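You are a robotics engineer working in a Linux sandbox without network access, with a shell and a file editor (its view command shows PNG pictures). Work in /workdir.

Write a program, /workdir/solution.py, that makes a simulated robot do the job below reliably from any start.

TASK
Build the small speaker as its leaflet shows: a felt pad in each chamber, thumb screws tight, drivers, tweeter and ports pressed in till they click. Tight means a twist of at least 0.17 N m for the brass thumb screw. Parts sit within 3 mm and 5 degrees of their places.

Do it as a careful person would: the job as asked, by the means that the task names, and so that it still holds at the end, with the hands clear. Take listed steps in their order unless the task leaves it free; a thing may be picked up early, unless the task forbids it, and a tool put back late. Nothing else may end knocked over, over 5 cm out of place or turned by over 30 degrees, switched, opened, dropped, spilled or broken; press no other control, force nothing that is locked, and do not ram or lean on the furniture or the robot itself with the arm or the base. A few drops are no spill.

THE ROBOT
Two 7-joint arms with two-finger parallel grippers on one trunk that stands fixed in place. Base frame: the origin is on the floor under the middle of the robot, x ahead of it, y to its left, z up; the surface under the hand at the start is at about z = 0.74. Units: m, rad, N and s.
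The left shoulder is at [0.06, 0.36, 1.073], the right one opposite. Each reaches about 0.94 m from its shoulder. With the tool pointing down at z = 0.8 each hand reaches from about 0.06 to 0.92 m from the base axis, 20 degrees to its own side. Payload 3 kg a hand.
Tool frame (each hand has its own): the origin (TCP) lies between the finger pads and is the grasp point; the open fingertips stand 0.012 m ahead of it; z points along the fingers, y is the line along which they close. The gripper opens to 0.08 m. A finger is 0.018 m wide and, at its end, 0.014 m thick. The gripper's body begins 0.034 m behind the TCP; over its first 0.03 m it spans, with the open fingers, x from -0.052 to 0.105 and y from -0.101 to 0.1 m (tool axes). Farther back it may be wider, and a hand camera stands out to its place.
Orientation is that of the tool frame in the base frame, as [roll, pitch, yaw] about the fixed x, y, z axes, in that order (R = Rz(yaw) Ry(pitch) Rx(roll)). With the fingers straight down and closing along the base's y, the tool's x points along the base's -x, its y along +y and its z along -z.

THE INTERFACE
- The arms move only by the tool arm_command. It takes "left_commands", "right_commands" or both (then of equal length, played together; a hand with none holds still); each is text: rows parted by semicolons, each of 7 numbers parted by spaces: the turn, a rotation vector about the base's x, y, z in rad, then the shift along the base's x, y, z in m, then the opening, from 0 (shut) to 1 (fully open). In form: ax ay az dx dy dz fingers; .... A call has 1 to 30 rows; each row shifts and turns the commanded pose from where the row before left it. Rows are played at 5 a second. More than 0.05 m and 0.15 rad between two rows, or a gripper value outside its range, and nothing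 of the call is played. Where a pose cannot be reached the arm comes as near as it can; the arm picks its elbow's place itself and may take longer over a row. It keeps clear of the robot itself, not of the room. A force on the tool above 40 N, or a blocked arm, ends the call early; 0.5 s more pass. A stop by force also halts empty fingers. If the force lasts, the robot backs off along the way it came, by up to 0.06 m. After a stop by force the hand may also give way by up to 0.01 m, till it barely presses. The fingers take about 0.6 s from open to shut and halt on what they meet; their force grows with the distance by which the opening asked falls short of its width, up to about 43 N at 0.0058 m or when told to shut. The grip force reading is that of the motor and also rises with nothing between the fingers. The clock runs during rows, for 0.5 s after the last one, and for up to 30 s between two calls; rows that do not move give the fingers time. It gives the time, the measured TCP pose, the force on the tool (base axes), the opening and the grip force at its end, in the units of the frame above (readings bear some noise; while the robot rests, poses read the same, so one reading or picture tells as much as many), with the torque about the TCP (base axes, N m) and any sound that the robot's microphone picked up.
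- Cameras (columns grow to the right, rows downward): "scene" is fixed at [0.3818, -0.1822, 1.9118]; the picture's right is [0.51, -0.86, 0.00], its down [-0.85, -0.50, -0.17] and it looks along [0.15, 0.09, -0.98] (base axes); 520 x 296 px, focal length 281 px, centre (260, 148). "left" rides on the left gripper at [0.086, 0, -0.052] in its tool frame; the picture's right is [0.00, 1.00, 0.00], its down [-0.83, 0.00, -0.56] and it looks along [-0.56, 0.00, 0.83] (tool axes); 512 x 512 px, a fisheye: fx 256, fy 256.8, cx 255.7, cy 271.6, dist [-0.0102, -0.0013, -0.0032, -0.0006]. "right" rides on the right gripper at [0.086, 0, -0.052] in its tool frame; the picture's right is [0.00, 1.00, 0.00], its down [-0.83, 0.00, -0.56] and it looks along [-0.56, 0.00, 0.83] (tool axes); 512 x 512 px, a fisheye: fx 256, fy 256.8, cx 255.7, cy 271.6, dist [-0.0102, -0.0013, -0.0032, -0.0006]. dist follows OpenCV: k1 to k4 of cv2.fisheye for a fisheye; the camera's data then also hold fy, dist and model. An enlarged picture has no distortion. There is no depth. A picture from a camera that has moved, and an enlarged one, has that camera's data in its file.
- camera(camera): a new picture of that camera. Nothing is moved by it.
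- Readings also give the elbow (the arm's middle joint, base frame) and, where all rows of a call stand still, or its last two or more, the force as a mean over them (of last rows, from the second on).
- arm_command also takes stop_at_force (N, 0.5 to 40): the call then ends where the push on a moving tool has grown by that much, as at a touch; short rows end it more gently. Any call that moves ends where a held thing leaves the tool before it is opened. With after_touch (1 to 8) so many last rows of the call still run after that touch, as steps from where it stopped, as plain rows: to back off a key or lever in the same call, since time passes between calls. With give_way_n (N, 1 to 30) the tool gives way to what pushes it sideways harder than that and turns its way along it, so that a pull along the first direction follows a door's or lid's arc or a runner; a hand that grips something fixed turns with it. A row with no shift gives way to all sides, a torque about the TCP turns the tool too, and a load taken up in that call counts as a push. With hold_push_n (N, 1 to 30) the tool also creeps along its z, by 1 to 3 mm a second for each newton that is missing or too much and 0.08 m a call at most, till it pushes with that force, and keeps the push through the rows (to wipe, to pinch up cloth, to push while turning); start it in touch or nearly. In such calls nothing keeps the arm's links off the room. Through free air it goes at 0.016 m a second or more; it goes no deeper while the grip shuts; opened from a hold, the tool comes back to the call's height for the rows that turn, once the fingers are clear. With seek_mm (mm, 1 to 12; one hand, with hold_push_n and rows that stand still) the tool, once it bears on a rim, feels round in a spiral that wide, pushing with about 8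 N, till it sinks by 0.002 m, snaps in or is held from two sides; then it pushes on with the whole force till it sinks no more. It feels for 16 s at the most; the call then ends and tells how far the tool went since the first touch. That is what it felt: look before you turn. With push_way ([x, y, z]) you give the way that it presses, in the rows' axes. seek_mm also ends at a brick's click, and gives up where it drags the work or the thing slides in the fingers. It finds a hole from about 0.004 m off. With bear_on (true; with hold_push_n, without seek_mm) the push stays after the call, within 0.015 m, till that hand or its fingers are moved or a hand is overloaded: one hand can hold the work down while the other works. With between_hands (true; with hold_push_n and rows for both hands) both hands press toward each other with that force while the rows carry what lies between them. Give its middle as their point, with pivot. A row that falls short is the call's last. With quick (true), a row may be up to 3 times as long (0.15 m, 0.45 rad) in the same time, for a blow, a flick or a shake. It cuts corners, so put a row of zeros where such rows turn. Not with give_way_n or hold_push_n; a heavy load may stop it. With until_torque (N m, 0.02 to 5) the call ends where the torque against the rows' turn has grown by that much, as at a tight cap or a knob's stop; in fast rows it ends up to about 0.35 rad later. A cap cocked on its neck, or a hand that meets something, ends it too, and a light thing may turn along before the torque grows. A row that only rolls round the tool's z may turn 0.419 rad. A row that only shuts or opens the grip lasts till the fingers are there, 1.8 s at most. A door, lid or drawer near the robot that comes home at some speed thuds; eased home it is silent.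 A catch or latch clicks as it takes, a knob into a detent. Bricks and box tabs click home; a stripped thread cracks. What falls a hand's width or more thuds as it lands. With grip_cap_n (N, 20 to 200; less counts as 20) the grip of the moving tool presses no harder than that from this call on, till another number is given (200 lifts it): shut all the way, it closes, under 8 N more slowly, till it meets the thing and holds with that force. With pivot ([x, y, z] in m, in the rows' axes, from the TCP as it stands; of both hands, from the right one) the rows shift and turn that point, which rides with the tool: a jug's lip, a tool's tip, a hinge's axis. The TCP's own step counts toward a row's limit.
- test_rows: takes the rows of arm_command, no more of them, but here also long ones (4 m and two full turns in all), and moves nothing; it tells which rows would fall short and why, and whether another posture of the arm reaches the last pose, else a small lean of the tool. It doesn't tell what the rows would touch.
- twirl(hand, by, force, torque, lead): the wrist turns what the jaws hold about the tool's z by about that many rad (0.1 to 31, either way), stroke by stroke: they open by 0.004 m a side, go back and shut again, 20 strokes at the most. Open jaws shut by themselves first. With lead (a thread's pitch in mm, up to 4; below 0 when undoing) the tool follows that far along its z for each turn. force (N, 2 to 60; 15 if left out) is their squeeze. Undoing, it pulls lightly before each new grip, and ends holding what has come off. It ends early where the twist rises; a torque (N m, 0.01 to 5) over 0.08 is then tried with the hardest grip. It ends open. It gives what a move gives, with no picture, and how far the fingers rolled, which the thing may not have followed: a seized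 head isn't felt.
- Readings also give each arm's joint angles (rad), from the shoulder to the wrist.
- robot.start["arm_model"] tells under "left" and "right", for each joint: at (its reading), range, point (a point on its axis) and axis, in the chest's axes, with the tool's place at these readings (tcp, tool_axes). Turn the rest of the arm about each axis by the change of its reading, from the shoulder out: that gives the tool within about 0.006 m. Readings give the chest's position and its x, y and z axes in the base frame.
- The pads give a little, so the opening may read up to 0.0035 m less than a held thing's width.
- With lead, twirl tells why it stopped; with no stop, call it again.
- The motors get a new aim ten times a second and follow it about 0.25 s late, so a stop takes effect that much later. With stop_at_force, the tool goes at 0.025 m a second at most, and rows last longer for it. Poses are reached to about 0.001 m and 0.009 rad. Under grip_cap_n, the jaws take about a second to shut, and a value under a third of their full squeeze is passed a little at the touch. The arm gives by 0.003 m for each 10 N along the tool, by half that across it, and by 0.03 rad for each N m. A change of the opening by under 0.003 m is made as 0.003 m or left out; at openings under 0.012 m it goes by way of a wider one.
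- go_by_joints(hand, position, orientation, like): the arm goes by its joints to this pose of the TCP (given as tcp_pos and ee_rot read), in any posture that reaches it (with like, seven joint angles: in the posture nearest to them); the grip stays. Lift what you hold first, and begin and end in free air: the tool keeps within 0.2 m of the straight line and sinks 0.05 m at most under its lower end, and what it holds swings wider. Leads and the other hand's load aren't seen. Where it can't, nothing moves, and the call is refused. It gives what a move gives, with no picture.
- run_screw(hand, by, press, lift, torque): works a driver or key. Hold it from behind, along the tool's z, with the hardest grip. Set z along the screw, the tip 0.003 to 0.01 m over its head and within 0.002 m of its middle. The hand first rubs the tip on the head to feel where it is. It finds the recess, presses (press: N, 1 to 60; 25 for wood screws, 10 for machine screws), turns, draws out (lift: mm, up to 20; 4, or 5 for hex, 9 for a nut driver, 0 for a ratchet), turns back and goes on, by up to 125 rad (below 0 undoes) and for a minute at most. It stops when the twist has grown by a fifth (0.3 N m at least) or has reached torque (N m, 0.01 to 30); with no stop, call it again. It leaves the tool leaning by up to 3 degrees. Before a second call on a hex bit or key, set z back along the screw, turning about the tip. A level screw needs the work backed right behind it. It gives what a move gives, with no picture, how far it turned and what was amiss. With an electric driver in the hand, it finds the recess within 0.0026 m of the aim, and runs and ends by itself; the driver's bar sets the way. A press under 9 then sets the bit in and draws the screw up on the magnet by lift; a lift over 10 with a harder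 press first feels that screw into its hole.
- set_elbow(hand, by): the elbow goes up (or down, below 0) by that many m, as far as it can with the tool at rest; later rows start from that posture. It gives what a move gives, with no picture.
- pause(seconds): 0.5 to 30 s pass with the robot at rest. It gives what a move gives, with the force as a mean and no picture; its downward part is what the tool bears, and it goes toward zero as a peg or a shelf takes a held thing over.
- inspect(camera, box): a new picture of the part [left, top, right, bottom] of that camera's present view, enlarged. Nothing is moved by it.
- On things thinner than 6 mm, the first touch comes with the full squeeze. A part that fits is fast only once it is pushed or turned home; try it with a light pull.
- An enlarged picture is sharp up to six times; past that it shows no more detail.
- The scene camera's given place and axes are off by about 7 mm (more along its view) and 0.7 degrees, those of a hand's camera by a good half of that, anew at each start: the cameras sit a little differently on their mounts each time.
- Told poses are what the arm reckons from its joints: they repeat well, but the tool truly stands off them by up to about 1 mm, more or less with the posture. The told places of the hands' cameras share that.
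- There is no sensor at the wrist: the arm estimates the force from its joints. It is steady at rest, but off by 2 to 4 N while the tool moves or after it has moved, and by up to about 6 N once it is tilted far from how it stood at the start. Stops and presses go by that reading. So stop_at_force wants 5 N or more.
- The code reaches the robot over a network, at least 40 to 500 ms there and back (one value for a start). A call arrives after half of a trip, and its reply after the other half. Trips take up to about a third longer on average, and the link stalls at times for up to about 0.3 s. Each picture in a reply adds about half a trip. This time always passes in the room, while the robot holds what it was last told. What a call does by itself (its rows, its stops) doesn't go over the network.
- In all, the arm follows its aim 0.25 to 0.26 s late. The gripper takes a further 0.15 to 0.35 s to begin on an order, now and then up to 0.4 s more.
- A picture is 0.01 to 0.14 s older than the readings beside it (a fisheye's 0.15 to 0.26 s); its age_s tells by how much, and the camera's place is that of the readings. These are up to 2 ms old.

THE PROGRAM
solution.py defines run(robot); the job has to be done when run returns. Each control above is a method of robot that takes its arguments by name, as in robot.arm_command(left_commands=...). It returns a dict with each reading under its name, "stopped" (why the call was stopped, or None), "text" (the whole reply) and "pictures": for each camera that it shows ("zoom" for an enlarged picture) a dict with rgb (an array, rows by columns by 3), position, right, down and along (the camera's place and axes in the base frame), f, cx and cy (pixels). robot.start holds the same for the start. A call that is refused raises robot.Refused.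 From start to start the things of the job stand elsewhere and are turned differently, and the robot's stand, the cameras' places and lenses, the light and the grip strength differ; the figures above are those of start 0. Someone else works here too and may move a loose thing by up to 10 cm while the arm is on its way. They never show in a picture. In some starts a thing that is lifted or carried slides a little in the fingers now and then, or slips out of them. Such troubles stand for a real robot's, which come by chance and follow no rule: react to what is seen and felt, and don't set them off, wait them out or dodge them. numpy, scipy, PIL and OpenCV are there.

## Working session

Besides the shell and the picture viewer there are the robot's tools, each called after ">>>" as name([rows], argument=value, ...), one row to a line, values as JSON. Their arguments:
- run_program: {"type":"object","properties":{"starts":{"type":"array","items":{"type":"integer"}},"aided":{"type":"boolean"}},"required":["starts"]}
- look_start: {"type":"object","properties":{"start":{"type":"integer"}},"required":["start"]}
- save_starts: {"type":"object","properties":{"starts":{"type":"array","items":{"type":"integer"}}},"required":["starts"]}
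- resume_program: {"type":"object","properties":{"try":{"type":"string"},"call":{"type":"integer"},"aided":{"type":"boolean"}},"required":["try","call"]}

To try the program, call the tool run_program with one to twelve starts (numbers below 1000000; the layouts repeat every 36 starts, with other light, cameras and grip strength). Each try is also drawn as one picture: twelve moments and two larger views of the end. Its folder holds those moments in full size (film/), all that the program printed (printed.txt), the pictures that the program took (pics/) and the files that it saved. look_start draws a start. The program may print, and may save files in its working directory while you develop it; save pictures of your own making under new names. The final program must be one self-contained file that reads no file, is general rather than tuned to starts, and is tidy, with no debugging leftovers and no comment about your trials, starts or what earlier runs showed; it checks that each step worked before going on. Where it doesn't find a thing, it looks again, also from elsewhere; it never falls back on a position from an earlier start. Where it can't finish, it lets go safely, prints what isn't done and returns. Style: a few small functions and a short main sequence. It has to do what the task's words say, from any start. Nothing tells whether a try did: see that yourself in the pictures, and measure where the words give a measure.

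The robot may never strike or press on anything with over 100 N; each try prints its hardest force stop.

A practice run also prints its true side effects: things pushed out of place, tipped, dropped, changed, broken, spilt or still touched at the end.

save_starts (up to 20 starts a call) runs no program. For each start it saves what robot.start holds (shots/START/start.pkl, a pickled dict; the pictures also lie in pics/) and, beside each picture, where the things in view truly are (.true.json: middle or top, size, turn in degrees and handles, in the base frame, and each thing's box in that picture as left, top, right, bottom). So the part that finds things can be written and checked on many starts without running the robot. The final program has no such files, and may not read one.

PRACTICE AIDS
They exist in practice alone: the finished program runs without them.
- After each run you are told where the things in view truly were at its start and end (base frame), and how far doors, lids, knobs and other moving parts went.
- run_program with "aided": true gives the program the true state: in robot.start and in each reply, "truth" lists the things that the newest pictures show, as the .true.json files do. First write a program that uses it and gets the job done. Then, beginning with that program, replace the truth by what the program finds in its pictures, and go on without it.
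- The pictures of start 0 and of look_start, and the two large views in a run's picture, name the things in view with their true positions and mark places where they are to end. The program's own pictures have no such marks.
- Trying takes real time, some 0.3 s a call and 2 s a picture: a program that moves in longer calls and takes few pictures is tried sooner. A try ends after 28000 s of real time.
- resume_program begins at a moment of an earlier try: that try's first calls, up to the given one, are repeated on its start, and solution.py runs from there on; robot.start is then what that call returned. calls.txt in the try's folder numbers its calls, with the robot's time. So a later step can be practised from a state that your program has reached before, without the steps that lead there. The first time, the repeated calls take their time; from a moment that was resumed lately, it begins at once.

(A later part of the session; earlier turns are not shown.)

>>> run_program(starts=[0,1,2,4,9,10,11,12,14,15,16,17], aided=true)

```text
start 0: the program ran to its end; ended at 2802 s after 707 calls; force stops 0; side effects: none; picture: runs/022_start0/film.png
truly, at the start (base frame, m): small speaker cabinet middle [0.639, 0.006, 0.79], turned -92.0 degrees; window brace middle [0.495, 0.275, 0.787], turned -103.0 degrees; window brace middle [0.546, 0.263, 0.787], turned -103.0 degrees; felt pad middle [0.454, 0.089, 0.75], turned -33.0 degrees; felt pad middle [0.805, 0.197, 0.75], turned -65.0 degrees; felt pad middle [0.931, 0.337, 0.75], turned 17.0 degrees; small baffle middle [0.801, -0.023, 0.768], turned -87.0 degrees; brass thumb screw middle [0.47, -0.128, 0.751], turned -155.0 degrees; brass thumb screw middle [0.577, -0.214, 0.751], turned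 0.0 degrees; brass thumb screw middle [0.402, -0.229, 0.751], turned -150.0 degrees; brass thumb screw middle [0.48, -0.33, 0.751], turned 53.0 degrees; cone driver middle [0.456, -0.022, 0.762], turned 108.0 degrees; cone driver middle [0.517, -0.417, 0.762], turned 178.0 degrees; dome tweeter middle [0.899, -0.336, 0.753], turned 17.0 degrees; port tube middle [0.586, -0.28, 0.755], turned -9.0 degrees; port tube middle [0.652, -0.261, 0.755], turned -165.0 degrees
truly, at the end (base frame, m): small speaker cabinet middle [0.631, 0.006, 0.79], turned -91.0 degrees; small baffle middle [0.631, 0.006, 0.834], turned 89.0 degrees; brass thumb screw middle [0.675, 0.136, 0.839], turned 156.0 degrees; brass thumb screw middle [0.587, -0.124, 0.839], turned 97.0 degrees; brass thumb screw middle [0.593, 0.138, 0.839], turned 176.0 degrees; brass thumb screw middle [0.669, -0.126, 0.839], turned 32.0 degrees; cone driver middle [0.633, 0.08, 0.827], turned 167.0 degrees; cone driver middle [0.629, -0.068, 0.827], turned 117.0 degrees; dome tweeter middle [0.631, 0.006, 0.836], turned -104.0 degrees; port tube middle [0.634, 0.133, 0.824], turned -2.0 degrees; port tube middle [0.628, -0.121, 0.824], turned -30.0 degrees
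Trying again, as the thumb screw is not in its seat.
Trying again, as the thumb screw is not in its seat.
Trying again, as the thumb screw does not tighten.
Trying again, as the thumb screw does not tighten.
Trying again, as no hand gets to a seat for the tweeter.
The speaker is built.

start 1: the program ran to its end; ended at 2771 s after 889 calls; force stops 0; side effects: xo coil small was pushed out of place; picture: runs/022_start1/film.png
truly, at the start (base frame, m): small speaker cabinet middle [0.553, 0.112, 0.79], turned -162.0 degrees; window brace middle [0.606, 0.349, 0.787], turned -97.0 degrees; window brace middle [0.657, 0.343, 0.787], turned -97.0 degrees; felt pad middle [0.759, 0.305, 0.75], turned -159.0 degrees; felt pad middle [0.853, 0.384, 0.75], turned -62.0 degrees; felt pad middle [0.866, 0.266, 0.75], turned -42.0 degrees; small baffle middle [0.848, 0.047, 0.768], turned -88.0 degrees; brass thumb screw middle [0.748, -0.105, 0.751], turned 123.0 degrees; brass thumb screw middle [0.439, -0.343, 0.751], turned -126.0 degrees; brass thumb screw middle [0.658, -0.139, 0.751], turned -169.0 degrees; brass thumb screw middle [0.657, -0.051, 0.751], turned -39.0 degrees; cone driver middle [0.468, -0.085, 0.762], turned 80.0 degrees; cone driver middle [0.578, -0.165, 0.762], turned -33.0 degrees; dome tweeter middle [0.776, -0.441, 0.753], turned -174.0 degrees; port tube middle [0.877, -0.416, 0.755], turned -70.0 degrees; port tube middle [0.544, -0.303, 0.755], turned 97.0 degrees
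truly, at the end (base frame, m): small speaker cabinet middle [0.55, 0.104, 0.79], turned -161.0 degrees; window brace middle [0.586, 0.117, 0.787], turned 109.0 degrees; small baffle middle [0.551, 0.104, 0.834], turned 18.0 degrees; brass thumb screw middle [0.439, 0.024, 0.839], turned -135.0 degrees; brass thumb screw middle [0.688, 0.107, 0.839], turned 96.0 degrees; brass thumb screw middle [0.413, 0.102, 0.839], turned -95.0 degrees; brass thumb screw middle [0.662, 0.185, 0.839], turned 14.0 degrees; cone driver middle [0.621, 0.127, 0.827], turned 23.0 degrees; cone driver middle [0.48, 0.08, 0.827], turned 167.0 degrees; dome tweeter middle [0.741, -0.314, 0.759], turned -122.0 degrees; port tube middle [0.877, -0.416, 0.755], turned -70.0 degrees; port tube middle [0.544, -0.303, 0.755], turned 97.0 degrees; round capacitor middle [0.715, 0.565, 0.763], turned -90.0 degrees; ceramic resistor middle [0.715, 0.49, 0.749], turned -89.0 degrees; terminal plug middle [0.63, 0.57, 0.751], turned -98.0 degrees; nylon thumb nut middle [0.79, 0.495, 0.748], turned 90.0 degrees
Trying again, as the brace slipped out.
Trying again, as the felt pad is no longer there.
Trying again, as the grip on the thumb screw failed.
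Trying again, as the right arm has no room to turn.
Trying again, as the thumb screw slipped out.
Trying again, as the thumb screw slipped out.
Trying again, as the tweeter slipped out.
Trying again, as the tweeter has shifted in the fingers.
Trying again, as the tweeter is no longer there.
Trying again, as the tweeter is no longer there.
Trying again, as the grip on the tweeter failed.
Trying again, as the tweeter is no longer there.
Trying again, as the tweeter is no longer there.
ABORT

start 2: the program ran to its end; ended at 2530 s after 783 calls; force stops 8, the hardest at 40 N; side effects: none; picture: runs/022_start2/film.png
truly, at the start (base frame, m): small speaker cabinet middle [0.439, 0.057, 0.79], turned 161.0 degrees; window brace middle [0.511, 0.323, 0.787], turned -80.0 degrees; window brace middle [0.563, 0.332, 0.787], turned -80.0 degrees; felt pad middle [0.655, 0.337, 0.75], turned -59.0 degrees; felt pad middle [0.748, 0.347, 0.75], turned -146.0 degrees; felt pad middle [0.767, 0.251, 0.75], turned -90.0 degrees; small baffle middle [0.705, 0.047, 0.768], turned -85.0 degrees; brass thumb screw middle [0.54, -0.135, 0.751], turned 96.0 degrees; brass thumb screw middle [0.543, -0.303, 0.751], turned -6.0 degrees; brass thumb screw middle [0.732, -0.402, 0.751], turned 70.0 degrees; brass thumb screw middle [0.601, -0.402, 0.751], turned 133.0 degrees; cone driver middle [0.416, -0.174, 0.762], turned -165.0 degrees; cone driver middle [0.45, -0.326, 0.762], turned -110.0 degrees; dome tweeter middle [0.608, -0.253, 0.753], turned 39.0 degrees; port tube middle [0.831, -0.243, 0.755], turned 4.0 degrees; port tube middle [0.506, -0.248, 0.755], turned -167.0 degrees
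truly, at the end (base frame, m): small speaker cabinet middle [0.435, 0.055, 0.79], turned 160.0 degrees; small baffle middle [0.435, 0.055, 0.834], turned -20.0 degrees; brass thumb screw middle [0.298, 0.06, 0.839], turned 49.0 degrees; brass thumb screw middle [0.325, 0.138, 0.839], turned -115.0 degrees; brass thumb screw middle [0.544, -0.028, 0.839], turned 67.0 degrees; brass thumb screw middle [0.572, 0.05, 0.839], turned 107.0 degrees; cone driver middle [0.505, 0.03, 0.827], turned 174.0 degrees; cone driver middle [0.365, 0.08, 0.827], turned 52.0 degrees; dome tweeter middle [0.435, 0.055, 0.836], turned 36.0 degrees; port tube middle [0.315, 0.098, 0.824], turned 100.0 degrees; port tube middle [0.554, 0.012, 0.824], turned -33.0 degrees
Trying again, as the thumb screw is no longer there.
Trying again, as the port does not go into its seat.
Trying again, as the grip on the port failed.
Trying again, as the port is no longer there.
Trying again, as the port does not go into its seat.
The speaker is built.

start 4: the program ran to its end; ended at 1412 s after 415 calls; force stops 1, the hardest at 40 N; side effects: cs cabinet is still touched; cs screw3 is still touched; picture: runs/022_start4/film.png
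truly, at the start (base frame, m): small speaker cabinet middle [0.596, 0.073, 0.79], turned -89.0 degrees; window brace middle [0.502, 0.322, 0.787], turned -86.0 degrees; window brace middle [0.554, 0.326, 0.787], turned -86.0 degrees; felt pad middle [0.408, 0.002, 0.75], turned 175.0 degrees; felt pad middle [0.895, 0.315, 0.75], turned -74.0 degrees; felt pad middle [0.747, 0.312, 0.75], turned -124.0 degrees; small baffle middle [0.75, 0.04, 0.768], turned -90.0 degrees; brass thumb screw middle [0.556, -0.269, 0.751], turned -6.0 degrees; brass thumb screw middle [0.636, -0.238, 0.751], turned 172.0 degrees; brass thumb screw middle [0.321, -0.253, 0.751], turned -67.0 degrees; brass thumb screw middle [0.708, -0.146, 0.751], turned -27.0 degrees; cone driver middle [0.473, -0.21, 0.762], turned -144.0 degrees; cone driver middle [0.702, -0.454, 0.762], turned -9.0 degrees; dome tweeter middle [0.567, -0.163, 0.753], turned -3.0 degrees; port tube middle [0.463, -0.372, 0.755], turned -130.0 degrees; port tube middle [0.797, -0.171, 0.755], turned 81.0 degrees
truly, at the end (base frame, m): small speaker cabinet middle [0.393, 0.086, 0.813], turned -151.0 degrees; small baffle middle [0.366, 0.134, 0.808], turned 25.0 degrees; brass thumb screw middle [0.48, 0.197, 0.85], turned -152.0 degrees; brass thumb screw middle [0.636, -0.238, 0.751], turned 172.0 degrees; brass thumb screw middle [0.321, -0.253, 0.751], turned -67.0 degrees; brass thumb screw middle [0.418, 0.026, 0.858], turned -113.0 degrees; cone driver middle [0.472, -0.21, 0.762], turned -141.0 degrees; cone driver middle [0.702, -0.454, 0.762], turned -9.0 degrees; dome tweeter middle [0.517, -0.226, 0.759], turned -49.0 degrees; port tube middle [0.463, -0.372, 0.755], turned -130.0 degrees;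 port tube middle [0.797, -0.171, 0.755], turned 81.0 degrees; brace rack middle [0.525, 0.324, 0.753], turned -86.0 degrees; baffle rest middle [0.749, 0.04, 0.751], turned -90.0 degrees; fittings block middle [0.72, -0.26, 0.752], turned -90.0 degrees
Trying again, as the thumb screw does not tighten.
Trying again, as the thumb screw slipped out.
Trying again, as the thumb screw is not in its seat.
Trying again, as the thumb screw does not go into its seat.
Trying again, as the thumb screw does not go into its seat.
Trying again, as the thumb screw does not go into its seat.
Trying again, as the left arm fell short.
ABORT

start 9: the program ran to its end; ended at 1596 s after 485 calls; force stops 1, the hardest at 40 N; side effects: none; picture: runs/022_start9/film.png
truly, at the start (base frame, m): small speaker cabinet middle [0.541, 0.081, 0.79], turned -35.0 degrees; window brace middle [0.608, 0.315, 0.787], turned -91.0 degrees; window brace middle [0.66, 0.315, 0.787], turned -91.0 degrees; felt pad middle [0.77, 0.361, 0.75], turned 62.0 degrees; felt pad middle [0.439, 0.337, 0.75], turned 35.0 degrees; felt pad middle [0.913, 0.358, 0.75], turned 45.0 degrees; small baffle middle [0.802, 0.069, 0.768], turned -92.0 degrees; brass thumb screw middle [0.891, -0.369, 0.751], turned -58.0 degrees; brass thumb screw middle [0.83, -0.123, 0.751], turned 77.0 degrees; brass thumb screw middle [0.648, -0.286, 0.751], turned 75.0 degrees; brass thumb screw middle [0.647, -0.349, 0.751], turned 1.0 degrees; cone driver middle [0.645, -0.13, 0.762], turned -111.0 degrees; cone driver middle [0.887, -0.246, 0.762], turned -21.0 degrees; dome tweeter middle [0.514, -0.4, 0.753], turned 49.0 degrees; port tube middle [0.469, -0.211, 0.755], turned -121.0 degrees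; port tube middle [0.57, -0.252, 0.755], turned 35.0 degrees
truly, at the end (base frame, m): small speaker cabinet middle [0.537, 0.081, 0.79], turned -36.0 degrees; window brace middle [0.569, 0.061, 0.787], turned -126.0 degrees; window brace middle [0.505, 0.103, 0.787], turned -126.0 degrees; felt pad middle [0.605, 0.035, 0.759], turned 57.0 degrees; felt pad middle [0.536, 0.081, 0.759], turned 88.0 degrees; felt pad middle [0.461, 0.127, 0.759], turned -96.0 degrees; small baffle middle [0.536, 0.081, 0.834], turned -35.0 degrees; brass thumb screw middle [0.668, 0.039, 0.839], turned -124.0 degrees; brass thumb screw middle [0.877, -0.116, 0.751], turned -175.0 degrees; brass thumb screw middle [0.62, -0.028, 0.839], turned 151.0 degrees; brass thumb screw middle [0.454, 0.191, 0.839], turned 166.0 degrees; cone driver middle [0.645, -0.13, 0.762], turned -111.0 degrees; cone driver middle [0.887, -0.246, 0.762], turned -21.0 degrees; dome tweeter middle [0.514, -0.4, 0.753], turned 49.0 degrees; port tube middle [0.469, -0.211, 0.755], turned -121.0 degrees; port tube middle [0.57, -0.252, 0.755], turned 35.0 degrees
Trying again, as the brace slipped out.
Trying again, as the thumb screw is no longer there.
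Trying again, as the thumb screw slipped out.
Trying again, as the grip on the thumb screw failed.
Trying again, as no hand gets to the thumb screw.
Trying again, as the thumb screw slipped out.
Trying again, as the grip on the thumb screw failed.
Trying again, as the thumb screw is no longer there.
Trying again, as the thumb screw is no longer there.
Trying again, as no hand gets to the thumb screw.
Trying again, as no hand gets to the thumb screw.
Trying again, as no hand gets to the thumb screw.
Trying again, as no hand gets to the thumb screw.
ABORT

start 10: the program ran to its end; ended at 488 s after 174 calls; force stops 0; side effects: none; picture: runs/022_start10/film.png
truly, at the start (base frame, m): small speaker cabinet middle [0.442, 0.009, 0.79], turned -169.0 degrees; window brace middle [0.466, 0.223, 0.787], turned -93.0 degrees; window brace middle [0.518, 0.22, 0.787], turned -93.0 degrees; felt pad middle [0.766, 0.122, 0.75], turned 13.0 degrees; felt pad middle [0.908, 0.222, 0.75], turned -53.0 degrees; felt pad middle [0.771, 0.21, 0.75], turned -150.0 degrees; small baffle middle [0.741, -0.083, 0.768], turned -86.0 degrees; brass thumb screw middle [0.857, -0.413, 0.751], turned -126.0 degrees; brass thumb screw middle [0.532, -0.448, 0.751], turned 77.0 degrees; brass thumb screw middle [0.591, -0.151, 0.751], turned 17.0 degrees; brass thumb screw middle [0.578, -0.461, 0.751], turned 2.0 degrees; cone driver middle [0.616, -0.363, 0.762], turned 143.0 degrees; cone driver middle [0.425, -0.353, 0.762], turned -145.0 degrees; dome tweeter middle [0.566, -0.227, 0.753], turned 16.0 degrees; port tube middle [0.665, -0.518, 0.755], turned -36.0 degrees; port tube middle [0.795, -0.464, 0.755], turned -32.0 degrees
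truly, at the end (base frame, m): small speaker cabinet middle [0.442, 0.009, 0.79], turned -169.0 degrees; window brace middle [0.405, 0.002, 0.787], turned -79.0 degrees; window brace middle [0.479, 0.017, 0.787], turned -79.0 degrees; felt pad middle [0.442, 0.012, 0.759], turned 14.0 degrees; felt pad middle [0.969, 0.21, 0.75], turned -60.0 degrees; felt pad middle [0.525, 0.027, 0.759], turned -172.0 degrees; small baffle middle [0.741, -0.083, 0.768], turned -86.0 degrees; brass thumb screw middle [0.532, -0.448, 0.751], turned 77.0 degrees; brass thumb screw middle [0.591, -0.151, 0.751], turned 17.0 degrees; brass thumb screw middle [0.578, -0.461, 0.751], turned 2.0 degrees; cone driver middle [0.616, -0.363, 0.762], turned 143.0 degrees; cone driver middle [0.425, -0.353, 0.762], turned -145.0 degrees; dome tweeter middle [0.566, -0.227, 0.753], turned 16.0 degrees; port tube middle [0.665, -0.518, 0.755], turned -36.0 degrees; port tube middle [0.795, -0.464, 0.755], turned -32.0 degrees; nylon thumb nut middle [0.69, 0.395, 0.748], turned 90.0 degrees
Trying again, as the felt pad is no longer there.
Trying again, as no hand gets to the felt pad.
Trying again, as no hand gets to the felt pad.
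Trying again, as no hand gets to the felt pad.
Trying again, as no hand gets to the felt pad.
Trying again, as no hand gets to the felt pad.
Trying again, as no hand gets to the felt pad.
ABORT

start 11: the program ran to its end; ended at 2120 s after 598 calls; force stops 0; side effects: none; picture: runs/022_start11/film.png
truly, at the start (base frame, m): small speaker cabinet middle [0.442, 0.048, 0.79], turned -179.0 degrees; window brace middle [0.436, 0.236, 0.787], turned -120.0 degrees; window brace middle [0.481, 0.211, 0.787], turned -120.0 degrees; felt pad middle [0.73, 0.287, 0.75], turned -96.0 degrees; felt pad middle [0.632, 0.415, 0.75], turned -153.0 degrees; felt pad middle [0.748, 0.417, 0.75], turned -164.0 degrees; small baffle middle [0.73, 0.04, 0.768], turned -78.0 degrees; brass thumb screw middle [0.583, -0.264, 0.751], turned -55.0 degrees; brass thumb screw middle [0.712, -0.446, 0.751], turned 171.0 degrees; brass thumb screw middle [0.387, -0.196, 0.751], turned 28.0 degrees; brass thumb screw middle [0.522, -0.233, 0.751], turned -90.0 degrees; cone driver middle [0.578, -0.157, 0.762], turned -100.0 degrees; cone driver middle [0.44, -0.363, 0.762], turned 94.0 degrees; dome tweeter middle [0.592, -0.438, 0.753], turned -121.0 degrees; port tube middle [0.825, -0.34, 0.755], turned -47.0 degrees; port tube middle [0.917, -0.223, 0.755], turned 6.0 degrees
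truly, at the end (base frame, m): small speaker cabinet middle [0.434, 0.054, 0.79], turned -179.0 degrees; small baffle middle [0.434, 0.054, 0.834], turned 1.0 degrees; brass thumb screw middle [0.303, 0.011, 0.839], turned -49.0 degrees; brass thumb screw middle [0.564, 0.097, 0.839], turned 60.0 degrees; brass thumb screw middle [0.565, 0.015, 0.839], turned 92.0 degrees; brass thumb screw middle [0.302, 0.093, 0.839], turned -89.0 degrees; cone driver middle [0.508, 0.055, 0.827], turned -100.0 degrees; cone driver middle [0.36, 0.053, 0.827], turned -84.0 degrees; dome tweeter middle [0.434, 0.054, 0.836], turned -119.0 degrees; port tube middle [0.561, 0.056, 0.824], turned 16.0 degrees; port tube middle [0.307, 0.052, 0.824], turned -180.0 degrees
Trying again, as the right arm has no room to turn.
The speaker is built.

start 12: the program ran to its end; ended at 3224 s after 855 calls; force stops 0; side effects: none; picture: runs/022_start12/film.png
truly, at the start (base frame, m): small speaker cabinet middle [0.589, 0.039, 0.79], turned -90.0 degrees; window brace middle [0.539, 0.319, 0.787], turned -89.0 degrees; window brace middle [0.591, 0.32, 0.787], turned -89.0 degrees; felt pad middle [0.39, 0.27, 0.75], turned -46.0 degrees; felt pad middle [0.781, 0.372, 0.75], turned -97.0 degrees; felt pad middle [0.677, 0.284, 0.75], turned 49.0 degrees; small baffle middle [0.749, -0.001, 0.768], turned -86.0 degrees; brass thumb screw middle [0.563, -0.246, 0.751], turned -53.0 degrees; brass thumb screw middle [0.548, -0.449, 0.751], turned -33.0 degrees; brass thumb screw middle [0.42, -0.126, 0.751], turned 107.0 degrees; brass thumb screw middle [0.42, -0.322, 0.751], turned 99.0 degrees; cone driver middle [0.447, -0.03, 0.762], turned 123.0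 degrees; cone driver middle [0.327, -0.226, 0.762], turned 126.0 degrees; dome tweeter middle [0.856, -0.355, 0.753], turned 155.0 degrees; port tube middle [0.938, -0.225, 0.755], turned 105.0 degrees; port tube middle [0.472, -0.399, 0.755], turned -146.0 degrees
truly, at the end (base frame, m): small speaker cabinet middle [0.576, 0.032, 0.79], turned -89.0 degrees; small baffle middle [0.576, 0.033, 0.834], turned 91.0 degrees; brass thumb screw middle [0.533, 0.162, 0.839], turned 89.0 degrees; brass thumb screw middle [0.615, 0.164, 0.839], turned 152.0 degrees; brass thumb screw middle [0.619, -0.098, 0.839], turned 33.0 degrees; brass thumb screw middle [0.537, -0.1, 0.839], turned -33.0 degrees; cone driver middle [0.577, -0.041, 0.827], turned 63.0 degrees; cone driver middle [0.575, 0.107, 0.827], turned -173.0 degrees; dome tweeter middle [0.576, 0.033, 0.836], turned -145.0 degrees; port tube middle [0.578, -0.094, 0.824], turned 31.0 degrees; port tube middle [0.574, 0.16, 0.824], turned 2.0 degrees
Trying again, as the felt pad is no longer there.
Trying again, as the thumb screw slipped out.
Trying again, as the thumb screw is not in its seat.
Trying again, as the thumb screw is not in its seat.
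Trying again, as the thumb screw does not go into its seat.
Trying again, as the thumb screw is not in its seat.
Trying again, as the grip on the port failed.
The speaker is built.

start 14: the program ran to its end; ended at 654 s after 242 calls; force stops 0; side effects: none; picture: runs/022_start14/film.png
truly, at the start (base frame, m): small speaker cabinet middle [0.593, 0.066, 0.79], turned -93.0 degrees; window brace middle [0.54, 0.327, 0.787], turned -105.0 degrees; window brace middle [0.59, 0.313, 0.787], turned -105.0 degrees; felt pad middle [0.724, 0.255, 0.75], turned 171.0 degrees; felt pad middle [0.426, 0.083, 0.75], turned 113.0 degrees; felt pad middle [0.72, 0.404, 0.75], turned 48.0 degrees; small baffle middle [0.75, 0.04, 0.768], turned -90.0 degrees; brass thumb screw middle [0.565, -0.164, 0.751], turned -177.0 degrees; brass thumb screw middle [0.414, -0.152, 0.751], turned -65.0 degrees; brass thumb screw middle [0.839, -0.218, 0.751], turned -117.0 degrees; brass thumb screw middle [0.793, -0.151, 0.751], turned -28.0 degrees; cone driver middle [0.443, -0.031, 0.762], turned -38.0 degrees; cone driver middle [0.495, -0.358, 0.762], turned -139.0 degrees; dome tweeter middle [0.625, -0.29, 0.753], turned 6.0 degrees; port tube middle [0.512, -0.27, 0.755], turned -143.0 degrees; port tube middle [0.825, -0.349, 0.755], turned 114.0 degrees
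truly, at the end (base frame, m): small speaker cabinet middle [0.593, 0.065, 0.79], turned -93.0 degrees; window brace middle [0.59, 0.027, 0.787], turned 177.0 degrees; felt pad middle [0.596, 0.151, 0.759], turned -147.0 degrees; felt pad middle [0.587, -0.019, 0.759], turned 84.0 degrees; felt pad middle [0.594, 0.064, 0.759], turned 42.0 degrees; small baffle middle [0.594, 0.066, 0.834], turned 87.0 degrees; brass thumb screw middle [0.414, -0.152, 0.751], turned -65.0 degrees; brass thumb screw middle [0.839, -0.218, 0.751], turned -117.0 degrees; brass thumb screw middle [0.416, 0.066, 0.751], turned -177.0 degrees; cone driver middle [0.443, -0.031, 0.762], turned -38.0 degrees; cone driver middle [0.495, -0.358, 0.762], turned -139.0 degrees; dome tweeter middle [0.625, -0.29, 0.753], turned 6.0 degrees; port tube middle [0.512, -0.27, 0.755], turned -143.0 degrees; port tube middle [0.825, -0.349, 0.755], turned 114.0 degrees; baffle rest middle [0.75, 0.04, 0.751], turned -90.0 degrees; brace rack middle [0.56, 0.321, 0.753], turned -105.0 degrees
Trying again, as the felt pad is no longer there.
Trying again, as the right arm fell short.
Trying again, as the right arm has no room to turn.
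Trying again, as the right arm has no room to turn.
Trying again, as the right arm has no room to turn.
Trying again, as the right arm has no room to turn.
Trying again, as the right arm has no room to turn.
Trying again, as the right arm has no room to turn.
ABORT

start 15: the program ran to its end; ended at 2345 s after 522 calls; force stops 0; side effects: none; picture: runs/022_start15/film.png
truly, at the start (base frame, m): small speaker cabinet middle [0.596, 0.055, 0.79], turned -91.0 degrees; window brace middle [0.421, 0.295, 0.787], turned -101.0 degrees; window brace middle [0.472, 0.285, 0.787], turned -101.0 degrees; felt pad middle [0.597, 0.29, 0.75], turned 65.0 degrees; felt pad middle [0.696, 0.291, 0.75], turned 52.0 degrees; felt pad middle [0.736, 0.393, 0.75], turned -159.0 degrees; small baffle middle [0.75, 0.04, 0.768], turned -90.0 degrees; brass thumb screw middle [0.632, -0.22, 0.751], turned -140.0 degrees; brass thumb screw middle [0.877, -0.285, 0.751], turned 50.0 degrees; brass thumb screw middle [0.473, -0.012, 0.751], turned 42.0 degrees; brass thumb screw middle [0.488, -0.231, 0.751], turned 49.0 degrees; cone driver middle [0.393, -0.017, 0.762], turned 68.0 degrees; cone driver middle [0.407, -0.294, 0.762], turned -59.0 degrees; dome tweeter middle [0.558, -0.423, 0.753], turned 41.0 degrees; port tube middle [0.693, -0.154, 0.755], turned 6.0 degrees; port tube middle [0.608, -0.325, 0.755], turned -61.0 degrees
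truly, at the end (base frame, m): small speaker cabinet middle [0.586, 0.058, 0.79], turned -87.0 degrees; felt pad middle [0.581, 0.06, 0.759], turned 138.0 degrees; felt pad middle [0.577, 0.143, 0.759], turned 168.0 degrees; felt pad middle [0.588, -0.025, 0.759], turned 176.0 degrees; small baffle middle [0.585, 0.058, 0.834], turned 93.0 degrees; brass thumb screw middle [0.538, 0.187, 0.839], turned 172.0 degrees; brass thumb screw middle [0.62, 0.191, 0.839], turned 180.0 degrees; brass thumb screw middle [0.633, -0.071, 0.839], turned -78.0 degrees; brass thumb screw middle [0.551, -0.075, 0.839], turned 57.0 degrees; cone driver middle [0.393, -0.017, 0.762], turned 68.0 degrees; cone driver middle [0.407, -0.294, 0.762], turned -59.0 degrees; dome tweeter middle [0.558, -0.423, 0.753], turned 41.0 degrees; port tube middle [0.694, -0.156, 0.755], turned -39.0 degrees; port tube middle [0.608, -0.325, 0.755], turned -61.0 degrees; baffle rest middle [0.75, 0.04, 0.751], turned -90.0 degrees; fittings block middle [0.72, -0.26, 0.752], turned -90.0 degrees
Trying again, as the thumb screw does not tighten.
Trying again, as the driver is no longer there.
Trying again, as the driver is no longer there.
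Trying again, as the driver is no longer there.
Trying again, as the driver is not in its seat.
Trying again, as the grip on the driver failed.
Trying again, as the driver is not in its seat.
Trying again, as the driver is no longer there.
ABORT

start 16: the program ran to its end; ended at 2003 s after 556 calls; force stops 0; side effects: none; picture: runs/022_start16/film.png
truly, at the start (base frame, m): small speaker cabinet middle [0.594, 0.014, 0.79], turned -93.0 degrees; window brace middle [0.557, 0.307, 0.787], turned -84.0 degrees; window brace middle [0.609, 0.313, 0.787], turned -84.0 degrees; felt pad middle [0.694, 0.329, 0.75], turned -79.0 degrees; felt pad middle [0.35, 0.228, 0.75], turned 96.0 degrees; felt pad middle [0.815, 0.315, 0.75], turned -35.0 degrees; small baffle middle [0.755, -0.003, 0.768], turned -89.0 degrees; brass thumb screw middle [0.792, -0.388, 0.751], turned -86.0 degrees; brass thumb screw middle [0.329, -0.176, 0.751], turned -129.0 degrees; brass thumb screw middle [0.463, -0.355, 0.751], turned 134.0 degrees; brass thumb screw middle [0.577, -0.405, 0.751], turned -127.0 degrees; cone driver middle [0.546, -0.268, 0.762], turned -14.0 degrees; cone driver middle [0.395, -0.407, 0.762], turned -2.0 degrees; dome tweeter middle [0.442, 0.031, 0.753], turned 158.0 degrees; port tube middle [0.678, -0.465, 0.755], turned -155.0 degrees; port tube middle [0.446, -0.049, 0.755], turned 103.0 degrees
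truly, at the end (base frame, m): small speaker cabinet middle [0.586, 0.017, 0.79], turned -92.0 degrees; small baffle middle [0.587, 0.017, 0.834], turned 88.0 degrees; brass thumb screw middle [0.55, 0.149, 0.839], turned -170.0 degrees; brass thumb screw middle [0.622, -0.116, 0.839], turned 48.0 degrees; brass thumb screw middle [0.54, -0.113, 0.839], turned 4.0 degrees; brass thumb screw middle [0.632, 0.146, 0.839], turned 157.0 degrees; cone driver middle [0.584, -0.057, 0.827], turned -76.0 degrees; cone driver middle [0.59, 0.091, 0.827], turned 71.0 degrees; dome tweeter middle [0.587, 0.017, 0.836], turned 126.0 degrees; port tube middle [0.592, 0.144, 0.824], turned -2.0 degrees; port tube middle [0.582, -0.11, 0.824], turned -44.0 degrees
The speaker is built.

start 17: the program ran to its end; ended at 2590 s after 727 calls; force stops 0; side effects: none; picture: runs/022_start17/film.png
truly, at the start (base frame, m): small speaker cabinet middle [0.569, 0.047, 0.79], turned -88.0 degrees; window brace middle [0.545, 0.313, 0.787], turned -95.0 degrees; window brace middle [0.596, 0.309, 0.787], turned -95.0 degrees; felt pad middle [0.706, 0.389, 0.75], turned -122.0 degrees; felt pad middle [0.827, 0.342, 0.75], turned -106.0 degrees; felt pad middle [0.721, 0.299, 0.75], turned -20.0 degrees; small baffle middle [0.728, 0.048, 0.768], turned -91.0 degrees; brass thumb screw middle [0.707, -0.143, 0.751], turned 138.0 degrees; brass thumb screw middle [0.575, -0.198, 0.751], turned 50.0 degrees; brass thumb screw middle [0.631, -0.227, 0.751], turned -156.0 degrees; brass thumb screw middle [0.797, -0.204, 0.751], turned -128.0 degrees; cone driver middle [0.422, -0.11, 0.762], turned -141.0 degrees; cone driver middle [0.546, -0.405, 0.762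], turned -20.0 degrees; dome tweeter middle [0.332, -0.125, 0.753], turned -45.0 degrees; port tube middle [0.854, -0.267, 0.755], turned 154.0 degrees; port tube middle [0.607, -0.286, 0.755], turned -6.0 degrees
truly, at the end (base frame, m): small speaker cabinet middle [0.561, 0.046, 0.79], turned -85.0 degrees; small baffle middle [0.561, 0.046, 0.834], turned 95.0 degrees; brass thumb screw middle [0.531, -0.088, 0.839], turned 31.0 degrees; brass thumb screw middle [0.613, -0.081, 0.839], turned 71.0 degrees; brass thumb screw middle [0.509, 0.173, 0.839], turned 167.0 degrees; brass thumb screw middle [0.591, 0.18, 0.839], turned 91.0 degrees; cone driver middle [0.554, 0.12, 0.827], turned -61.0 degrees; cone driver middle [0.567, -0.027, 0.827], turned -30.0 degrees; dome tweeter middle [0.561, 0.046, 0.836], turned 20.0 degrees; port tube middle [0.571, -0.08, 0.824], turned 156.0 degrees; port tube middle [0.55, 0.173, 0.824], turned -145.0 degrees
Trying again, as the thumb screw slipped out.
Trying again, as the thumb screw slipped out.
Trying again, as the right arm fell short.
Trying again, as the port does not go into its seat.
The speaker is built.
```

```bash
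cd /workdir && cp -r src src_022 && for s in 0 1 2 4 9 10 11 12 14 15 16 17; do echo "== $s: $(awk '/^  #[0-9]+/{n=$1} /^!!/{printf "%s %s; ", n, $0}' runs/022_start$s/log.txt | sed 's/!! //g; s/the //g' | cut -c1-900)"; done
```

```text
== 0: #565 insert: no hand gets to a seat for tweeter; 
== 1: #72 fetch: brace slipped out; #127 fetch: felt pad is no longer there; #244 grasp: grip on thumb screw failed; #287 change_posture: right arm has no room to turn; #287 change_posture: right arm has no room to turn; #353 hand_over: thumb screw slipped out; #453 fetch: thumb screw slipped out; #567 insert: tweeter slipped out; #590 insert: tweeter has shifted in fingers; #605 fetch: tweeter is no longer there; #675 fetch: tweeter is no longer there; #753 grasp: grip on tweeter failed; #823 fetch: tweeter is no longer there; #889 fetch: tweeter is no longer there; 
== 2: #310 fetch: thumb screw is no longer there; #547 insert: port does not go into its seat; #587 grasp: grip on port failed; #601 fetch: port is no longer there; #716 insert: port does not go into its seat; 
== 4: #267 insert: thumb screw slipped out; #309 insert: thumb screw does not go into its seat; #310 lay_down: thumb screw slipped out; #338 insert: thumb screw does not go into its seat; #339 lay_down: thumb screw slipped out; #367 insert: thumb screw does not go into its seat; #368 lay_down: thumb screw slipped out; #415 hand_over: left arm fell short; 
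== 9: #46 fetch: brace slipped out; #214 fetch: thumb screw is no longer there; #228 fetch: thumb screw slipped out; #299 grasp: grip on thumb screw failed; #306 plan: no hand gets to thumb screw; #320 hand_over: thumb screw slipped out; #433 grasp: grip on thumb screw failed; #442 fetch: thumb screw is no longer there; #451 fetch: thumb screw is no longer there; #464 plan: no hand gets to thumb screw; #471 plan: no hand gets to thumb screw; #478 plan: no hand gets to thumb screw; #485 plan: no hand gets to thumb screw; 
== 10: #132 fetch: felt pad is no longer there; #139 plan: no hand gets to felt pad; #146 plan: no hand gets to felt pad; #153 plan: no hand gets to felt pad; #160 plan: no hand gets to felt pad; #167 plan: no hand gets to felt pad; #174 plan: no hand gets to felt pad; 
== 11: #193 change_posture: right arm has no room to turn; #225 change_posture: right arm has no room to turn; #319 change_posture: right arm has no room to turn; 
== 12: #94 fetch: felt pad is no longer there; #270 insert: thumb screw slipped out; #420 insert: thumb screw does not go into its seat; #731 grasp: grip on port failed; 
== 14: #132 fetch: felt pad is no longer there; #222 hand_over: right arm fell short; #224 change_posture: right arm has no room to turn; #229 change_posture: right arm has no room to turn; #229 change_posture: right arm has no room to turn; #234 change_posture: right arm has no room to turn; #236 change_posture: right arm has no room to turn; #238 change_posture: right arm has no room to turn; #240 change_posture: right arm has no room to turn; #242 change_posture: right arm has no room to turn; #242 change_posture: right arm has no room to turn; 
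== 15: #468 fetch: driver is no longer there; #477 fetch: driver is no longer there; #486 fetch: driver is no longer there; #508 grasp: grip on driver failed; #522 fetch: driver is no longer there; 
== 16: 
== 17: #190 fetch: thumb screw slipped out; #341 lay_down: thumb screw slipped out; #552 hand_over: right arm fell short; #669 insert: port does not go into its seat; 
```

```bash
cd /workdir && grep -n "finished\|twirl" runs/022_start0/log.txt | sed 's/ || .*//' | sed -n '13,60p' | cut -c1-330 | sed "s/'by': 31,'force': 60,'torque': 0.22,'lead': 0.8//"
```

```text
336:> finished [ 0.131 -0.041  0.019]
345:  #221 twirl t641.0 L p[0.6834,0.1357,0.8584] F[0.3,1.4,0.2] w0.0325 q7 -3.489 {} ['fingers rolled: 20.944','strokes: 7']
346:  #222 twirl t712.6 L p[0.6814,0.1363,0.8571] F[0.5,0.9,3.7] w0.0325 q7 -1.775 {} ['fingers rolled: 14.87','strokes: 7','stopped: the twist at the wrist rose to the torque asked for']
347:< finished 0s True
404:> finished [0.131 0.041 0.019]
413:< finished 0s False
448:> finished [-0.131 -0.041  0.019]
464:< finished 1s False
500:> finished [-0.131 -0.041  0.019]
509:  #315 twirl t982.8 R p[0.6735,-0.1245,0.8623] F[0.9,-1.4,0.1] w0.0325 q7 2.054 {} ['fingers rolled: 16.755','strokes: 6']
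510:  #316 twirl t1046.7 R p[0.6731,-0.1255,0.8628] F[0.4,-1.3,-0.7] w0.0325 q7 2.066 {} ['fingers rolled: 15.708','strokes: 6']
511:  #317 twirl t1110.4 R p[0.6736,-0.125,0.8639] F[0.8,-0.8,-0.2] w0.0325 q7 2.077 {} ['fingers rolled: 15.708','strokes: 6']
512:  #318 twirl t1174.4 R p[0.6736,-0.1257,0.8662] F[-0.2,-1.5,0.1] w0.0333 q7 2.086 {} ['fingers rolled: 15.708','strokes: 6']
513:  #319 twirl t1239.0 R p[0.6737,-0.1257,0.8668] F[1.3,-1.7,-0.3] w0.032 q7 2.086 {} ['fingers rolled: 15.708','strokes: 6']
516:< finished 0s False
550:> finished [-0.131 -0.041  0.019]
559:  #345 twirl t1352.9 R p[0.6721,-0.125,0.8603] F[1.7,-1.8,0.3] w0.033 q7 2.07 {} ['fingers rolled: 16.581','strokes: 6']
560:  #346 twirl t1416.9 R p[0.672,-0.1255,0.8607] F[1.0,-2.2,-1.1] w0.0325 q7 2.07 {} ['fingers rolled: 15.708','strokes: 6']
561:  #347 twirl t1458.3 R p[0.6717,-0.1259,0.8582] F[0.1,-2.4,0.6] w0.0143 q7 -0.752 {} ['fingers rolled: 6.283','strokes: 3','stopped: the grip shut on nothing']
562:  #348 twirl t1478.8 R p[0.6714,-0.1261,0.8547] F[-0.6,-1.8,1.0] w0.0 q7 -0.747 {} ['fingers rolled: 3.142','strokes: 2','stopped: the grip shut on nothing']
563:  #349 twirl t1480.9 R p[0.6714,-0.1261,0.8546] F[-0.6,-1.8,1.0] w0.0 q7 -0.747 {} ['fingers rolled: 0.0','strokes: 0','stopped: the jaws are shut,and hold nothing']
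566:< finished 0s False
603:> finished [-0.131 -0.041  0.019]
612:  #377 twirl t1605.1 R p[0.6731,-0.126,0.8595] F[1.2,-2.2,0.2] w0.0325 q7 2.075 {} ['fingers rolled: 16.581','strokes: 6']
613:  #378 twirl t1669.3 R p[0.673,-0.1268,0.8578] F[-0.7,-1.0,-0.1] w0.0325 q7 2.08 {} ['fingers rolled: 15.708','strokes: 6']
614:  #379 twirl t1704.1 R p[0.6725,-0.1267,0.8572] F[0.3,-0.9,0.4] w0.0325 q7 -0.323 {} ['fingers rolled: 3.211','strokes: 4','stopped: the twist at the wrist rose to the torque asked for']
615:< finished 1s True
676:> finished [0.131 0.041 0.019]
685:  #422 twirl t1853.9 L p[0.5968,0.1389,0.8586] F[-0.1,2.2,1.1] w0.0325 q7 -3.552 {} ['fingers rolled: 21.118','strokes: 7']
686:  #423 twirl t1925.3 L p[0.5936,0.1396,0.8573] F[-1.9,0.4,1.0] w0.0325 q7 -1.693 {} ['fingers rolled: 14.416','strokes: 7','stopped: the twist at the wrist rose to the torque asked for']
687:< finished 0s True
782:> finished [-0.131  0.041  0.019]
791:  #495 twirl t2164.0 R p[0.5883,-0.1231,0.8589] F[-0.4,-0.3,0.6] w0.0325 q7 2.066 {} ['fingers rolled: 16.581','strokes: 6']
792:  #496 twirl t2229.1 R p[0.588,-0.1232,0.8573] F[-0.5,-1.3,-0.6] w0.0325 q7 2.072 {} ['fingers rolled: 15.708','strokes: 6']
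793:  #497 twirl t2264.1 R p[0.5873,-0.1236,0.8572] F[0.4,0.4,-0.2] w0.0325 q7 -0.284 {} ['fingers rolled: 3.211','strokes: 4','stopped: the twist at the wrist rose to the torque asked for']
794:< finished 1s True
826:> finished [-0.074  0.     0.01 ]
837:< finished 0s True
870:> finished [0.074 0.    0.01 ]
881:< finished 0s True
945:> finished [0.   0.   0.01]
956:< finished 0s True
1007:> finished [0.1275 0.     0.008 ]
1018:< finished 0s True
1108:> finished [-0.1275  0.      0.008 ]
1122:< finished 1s True
```

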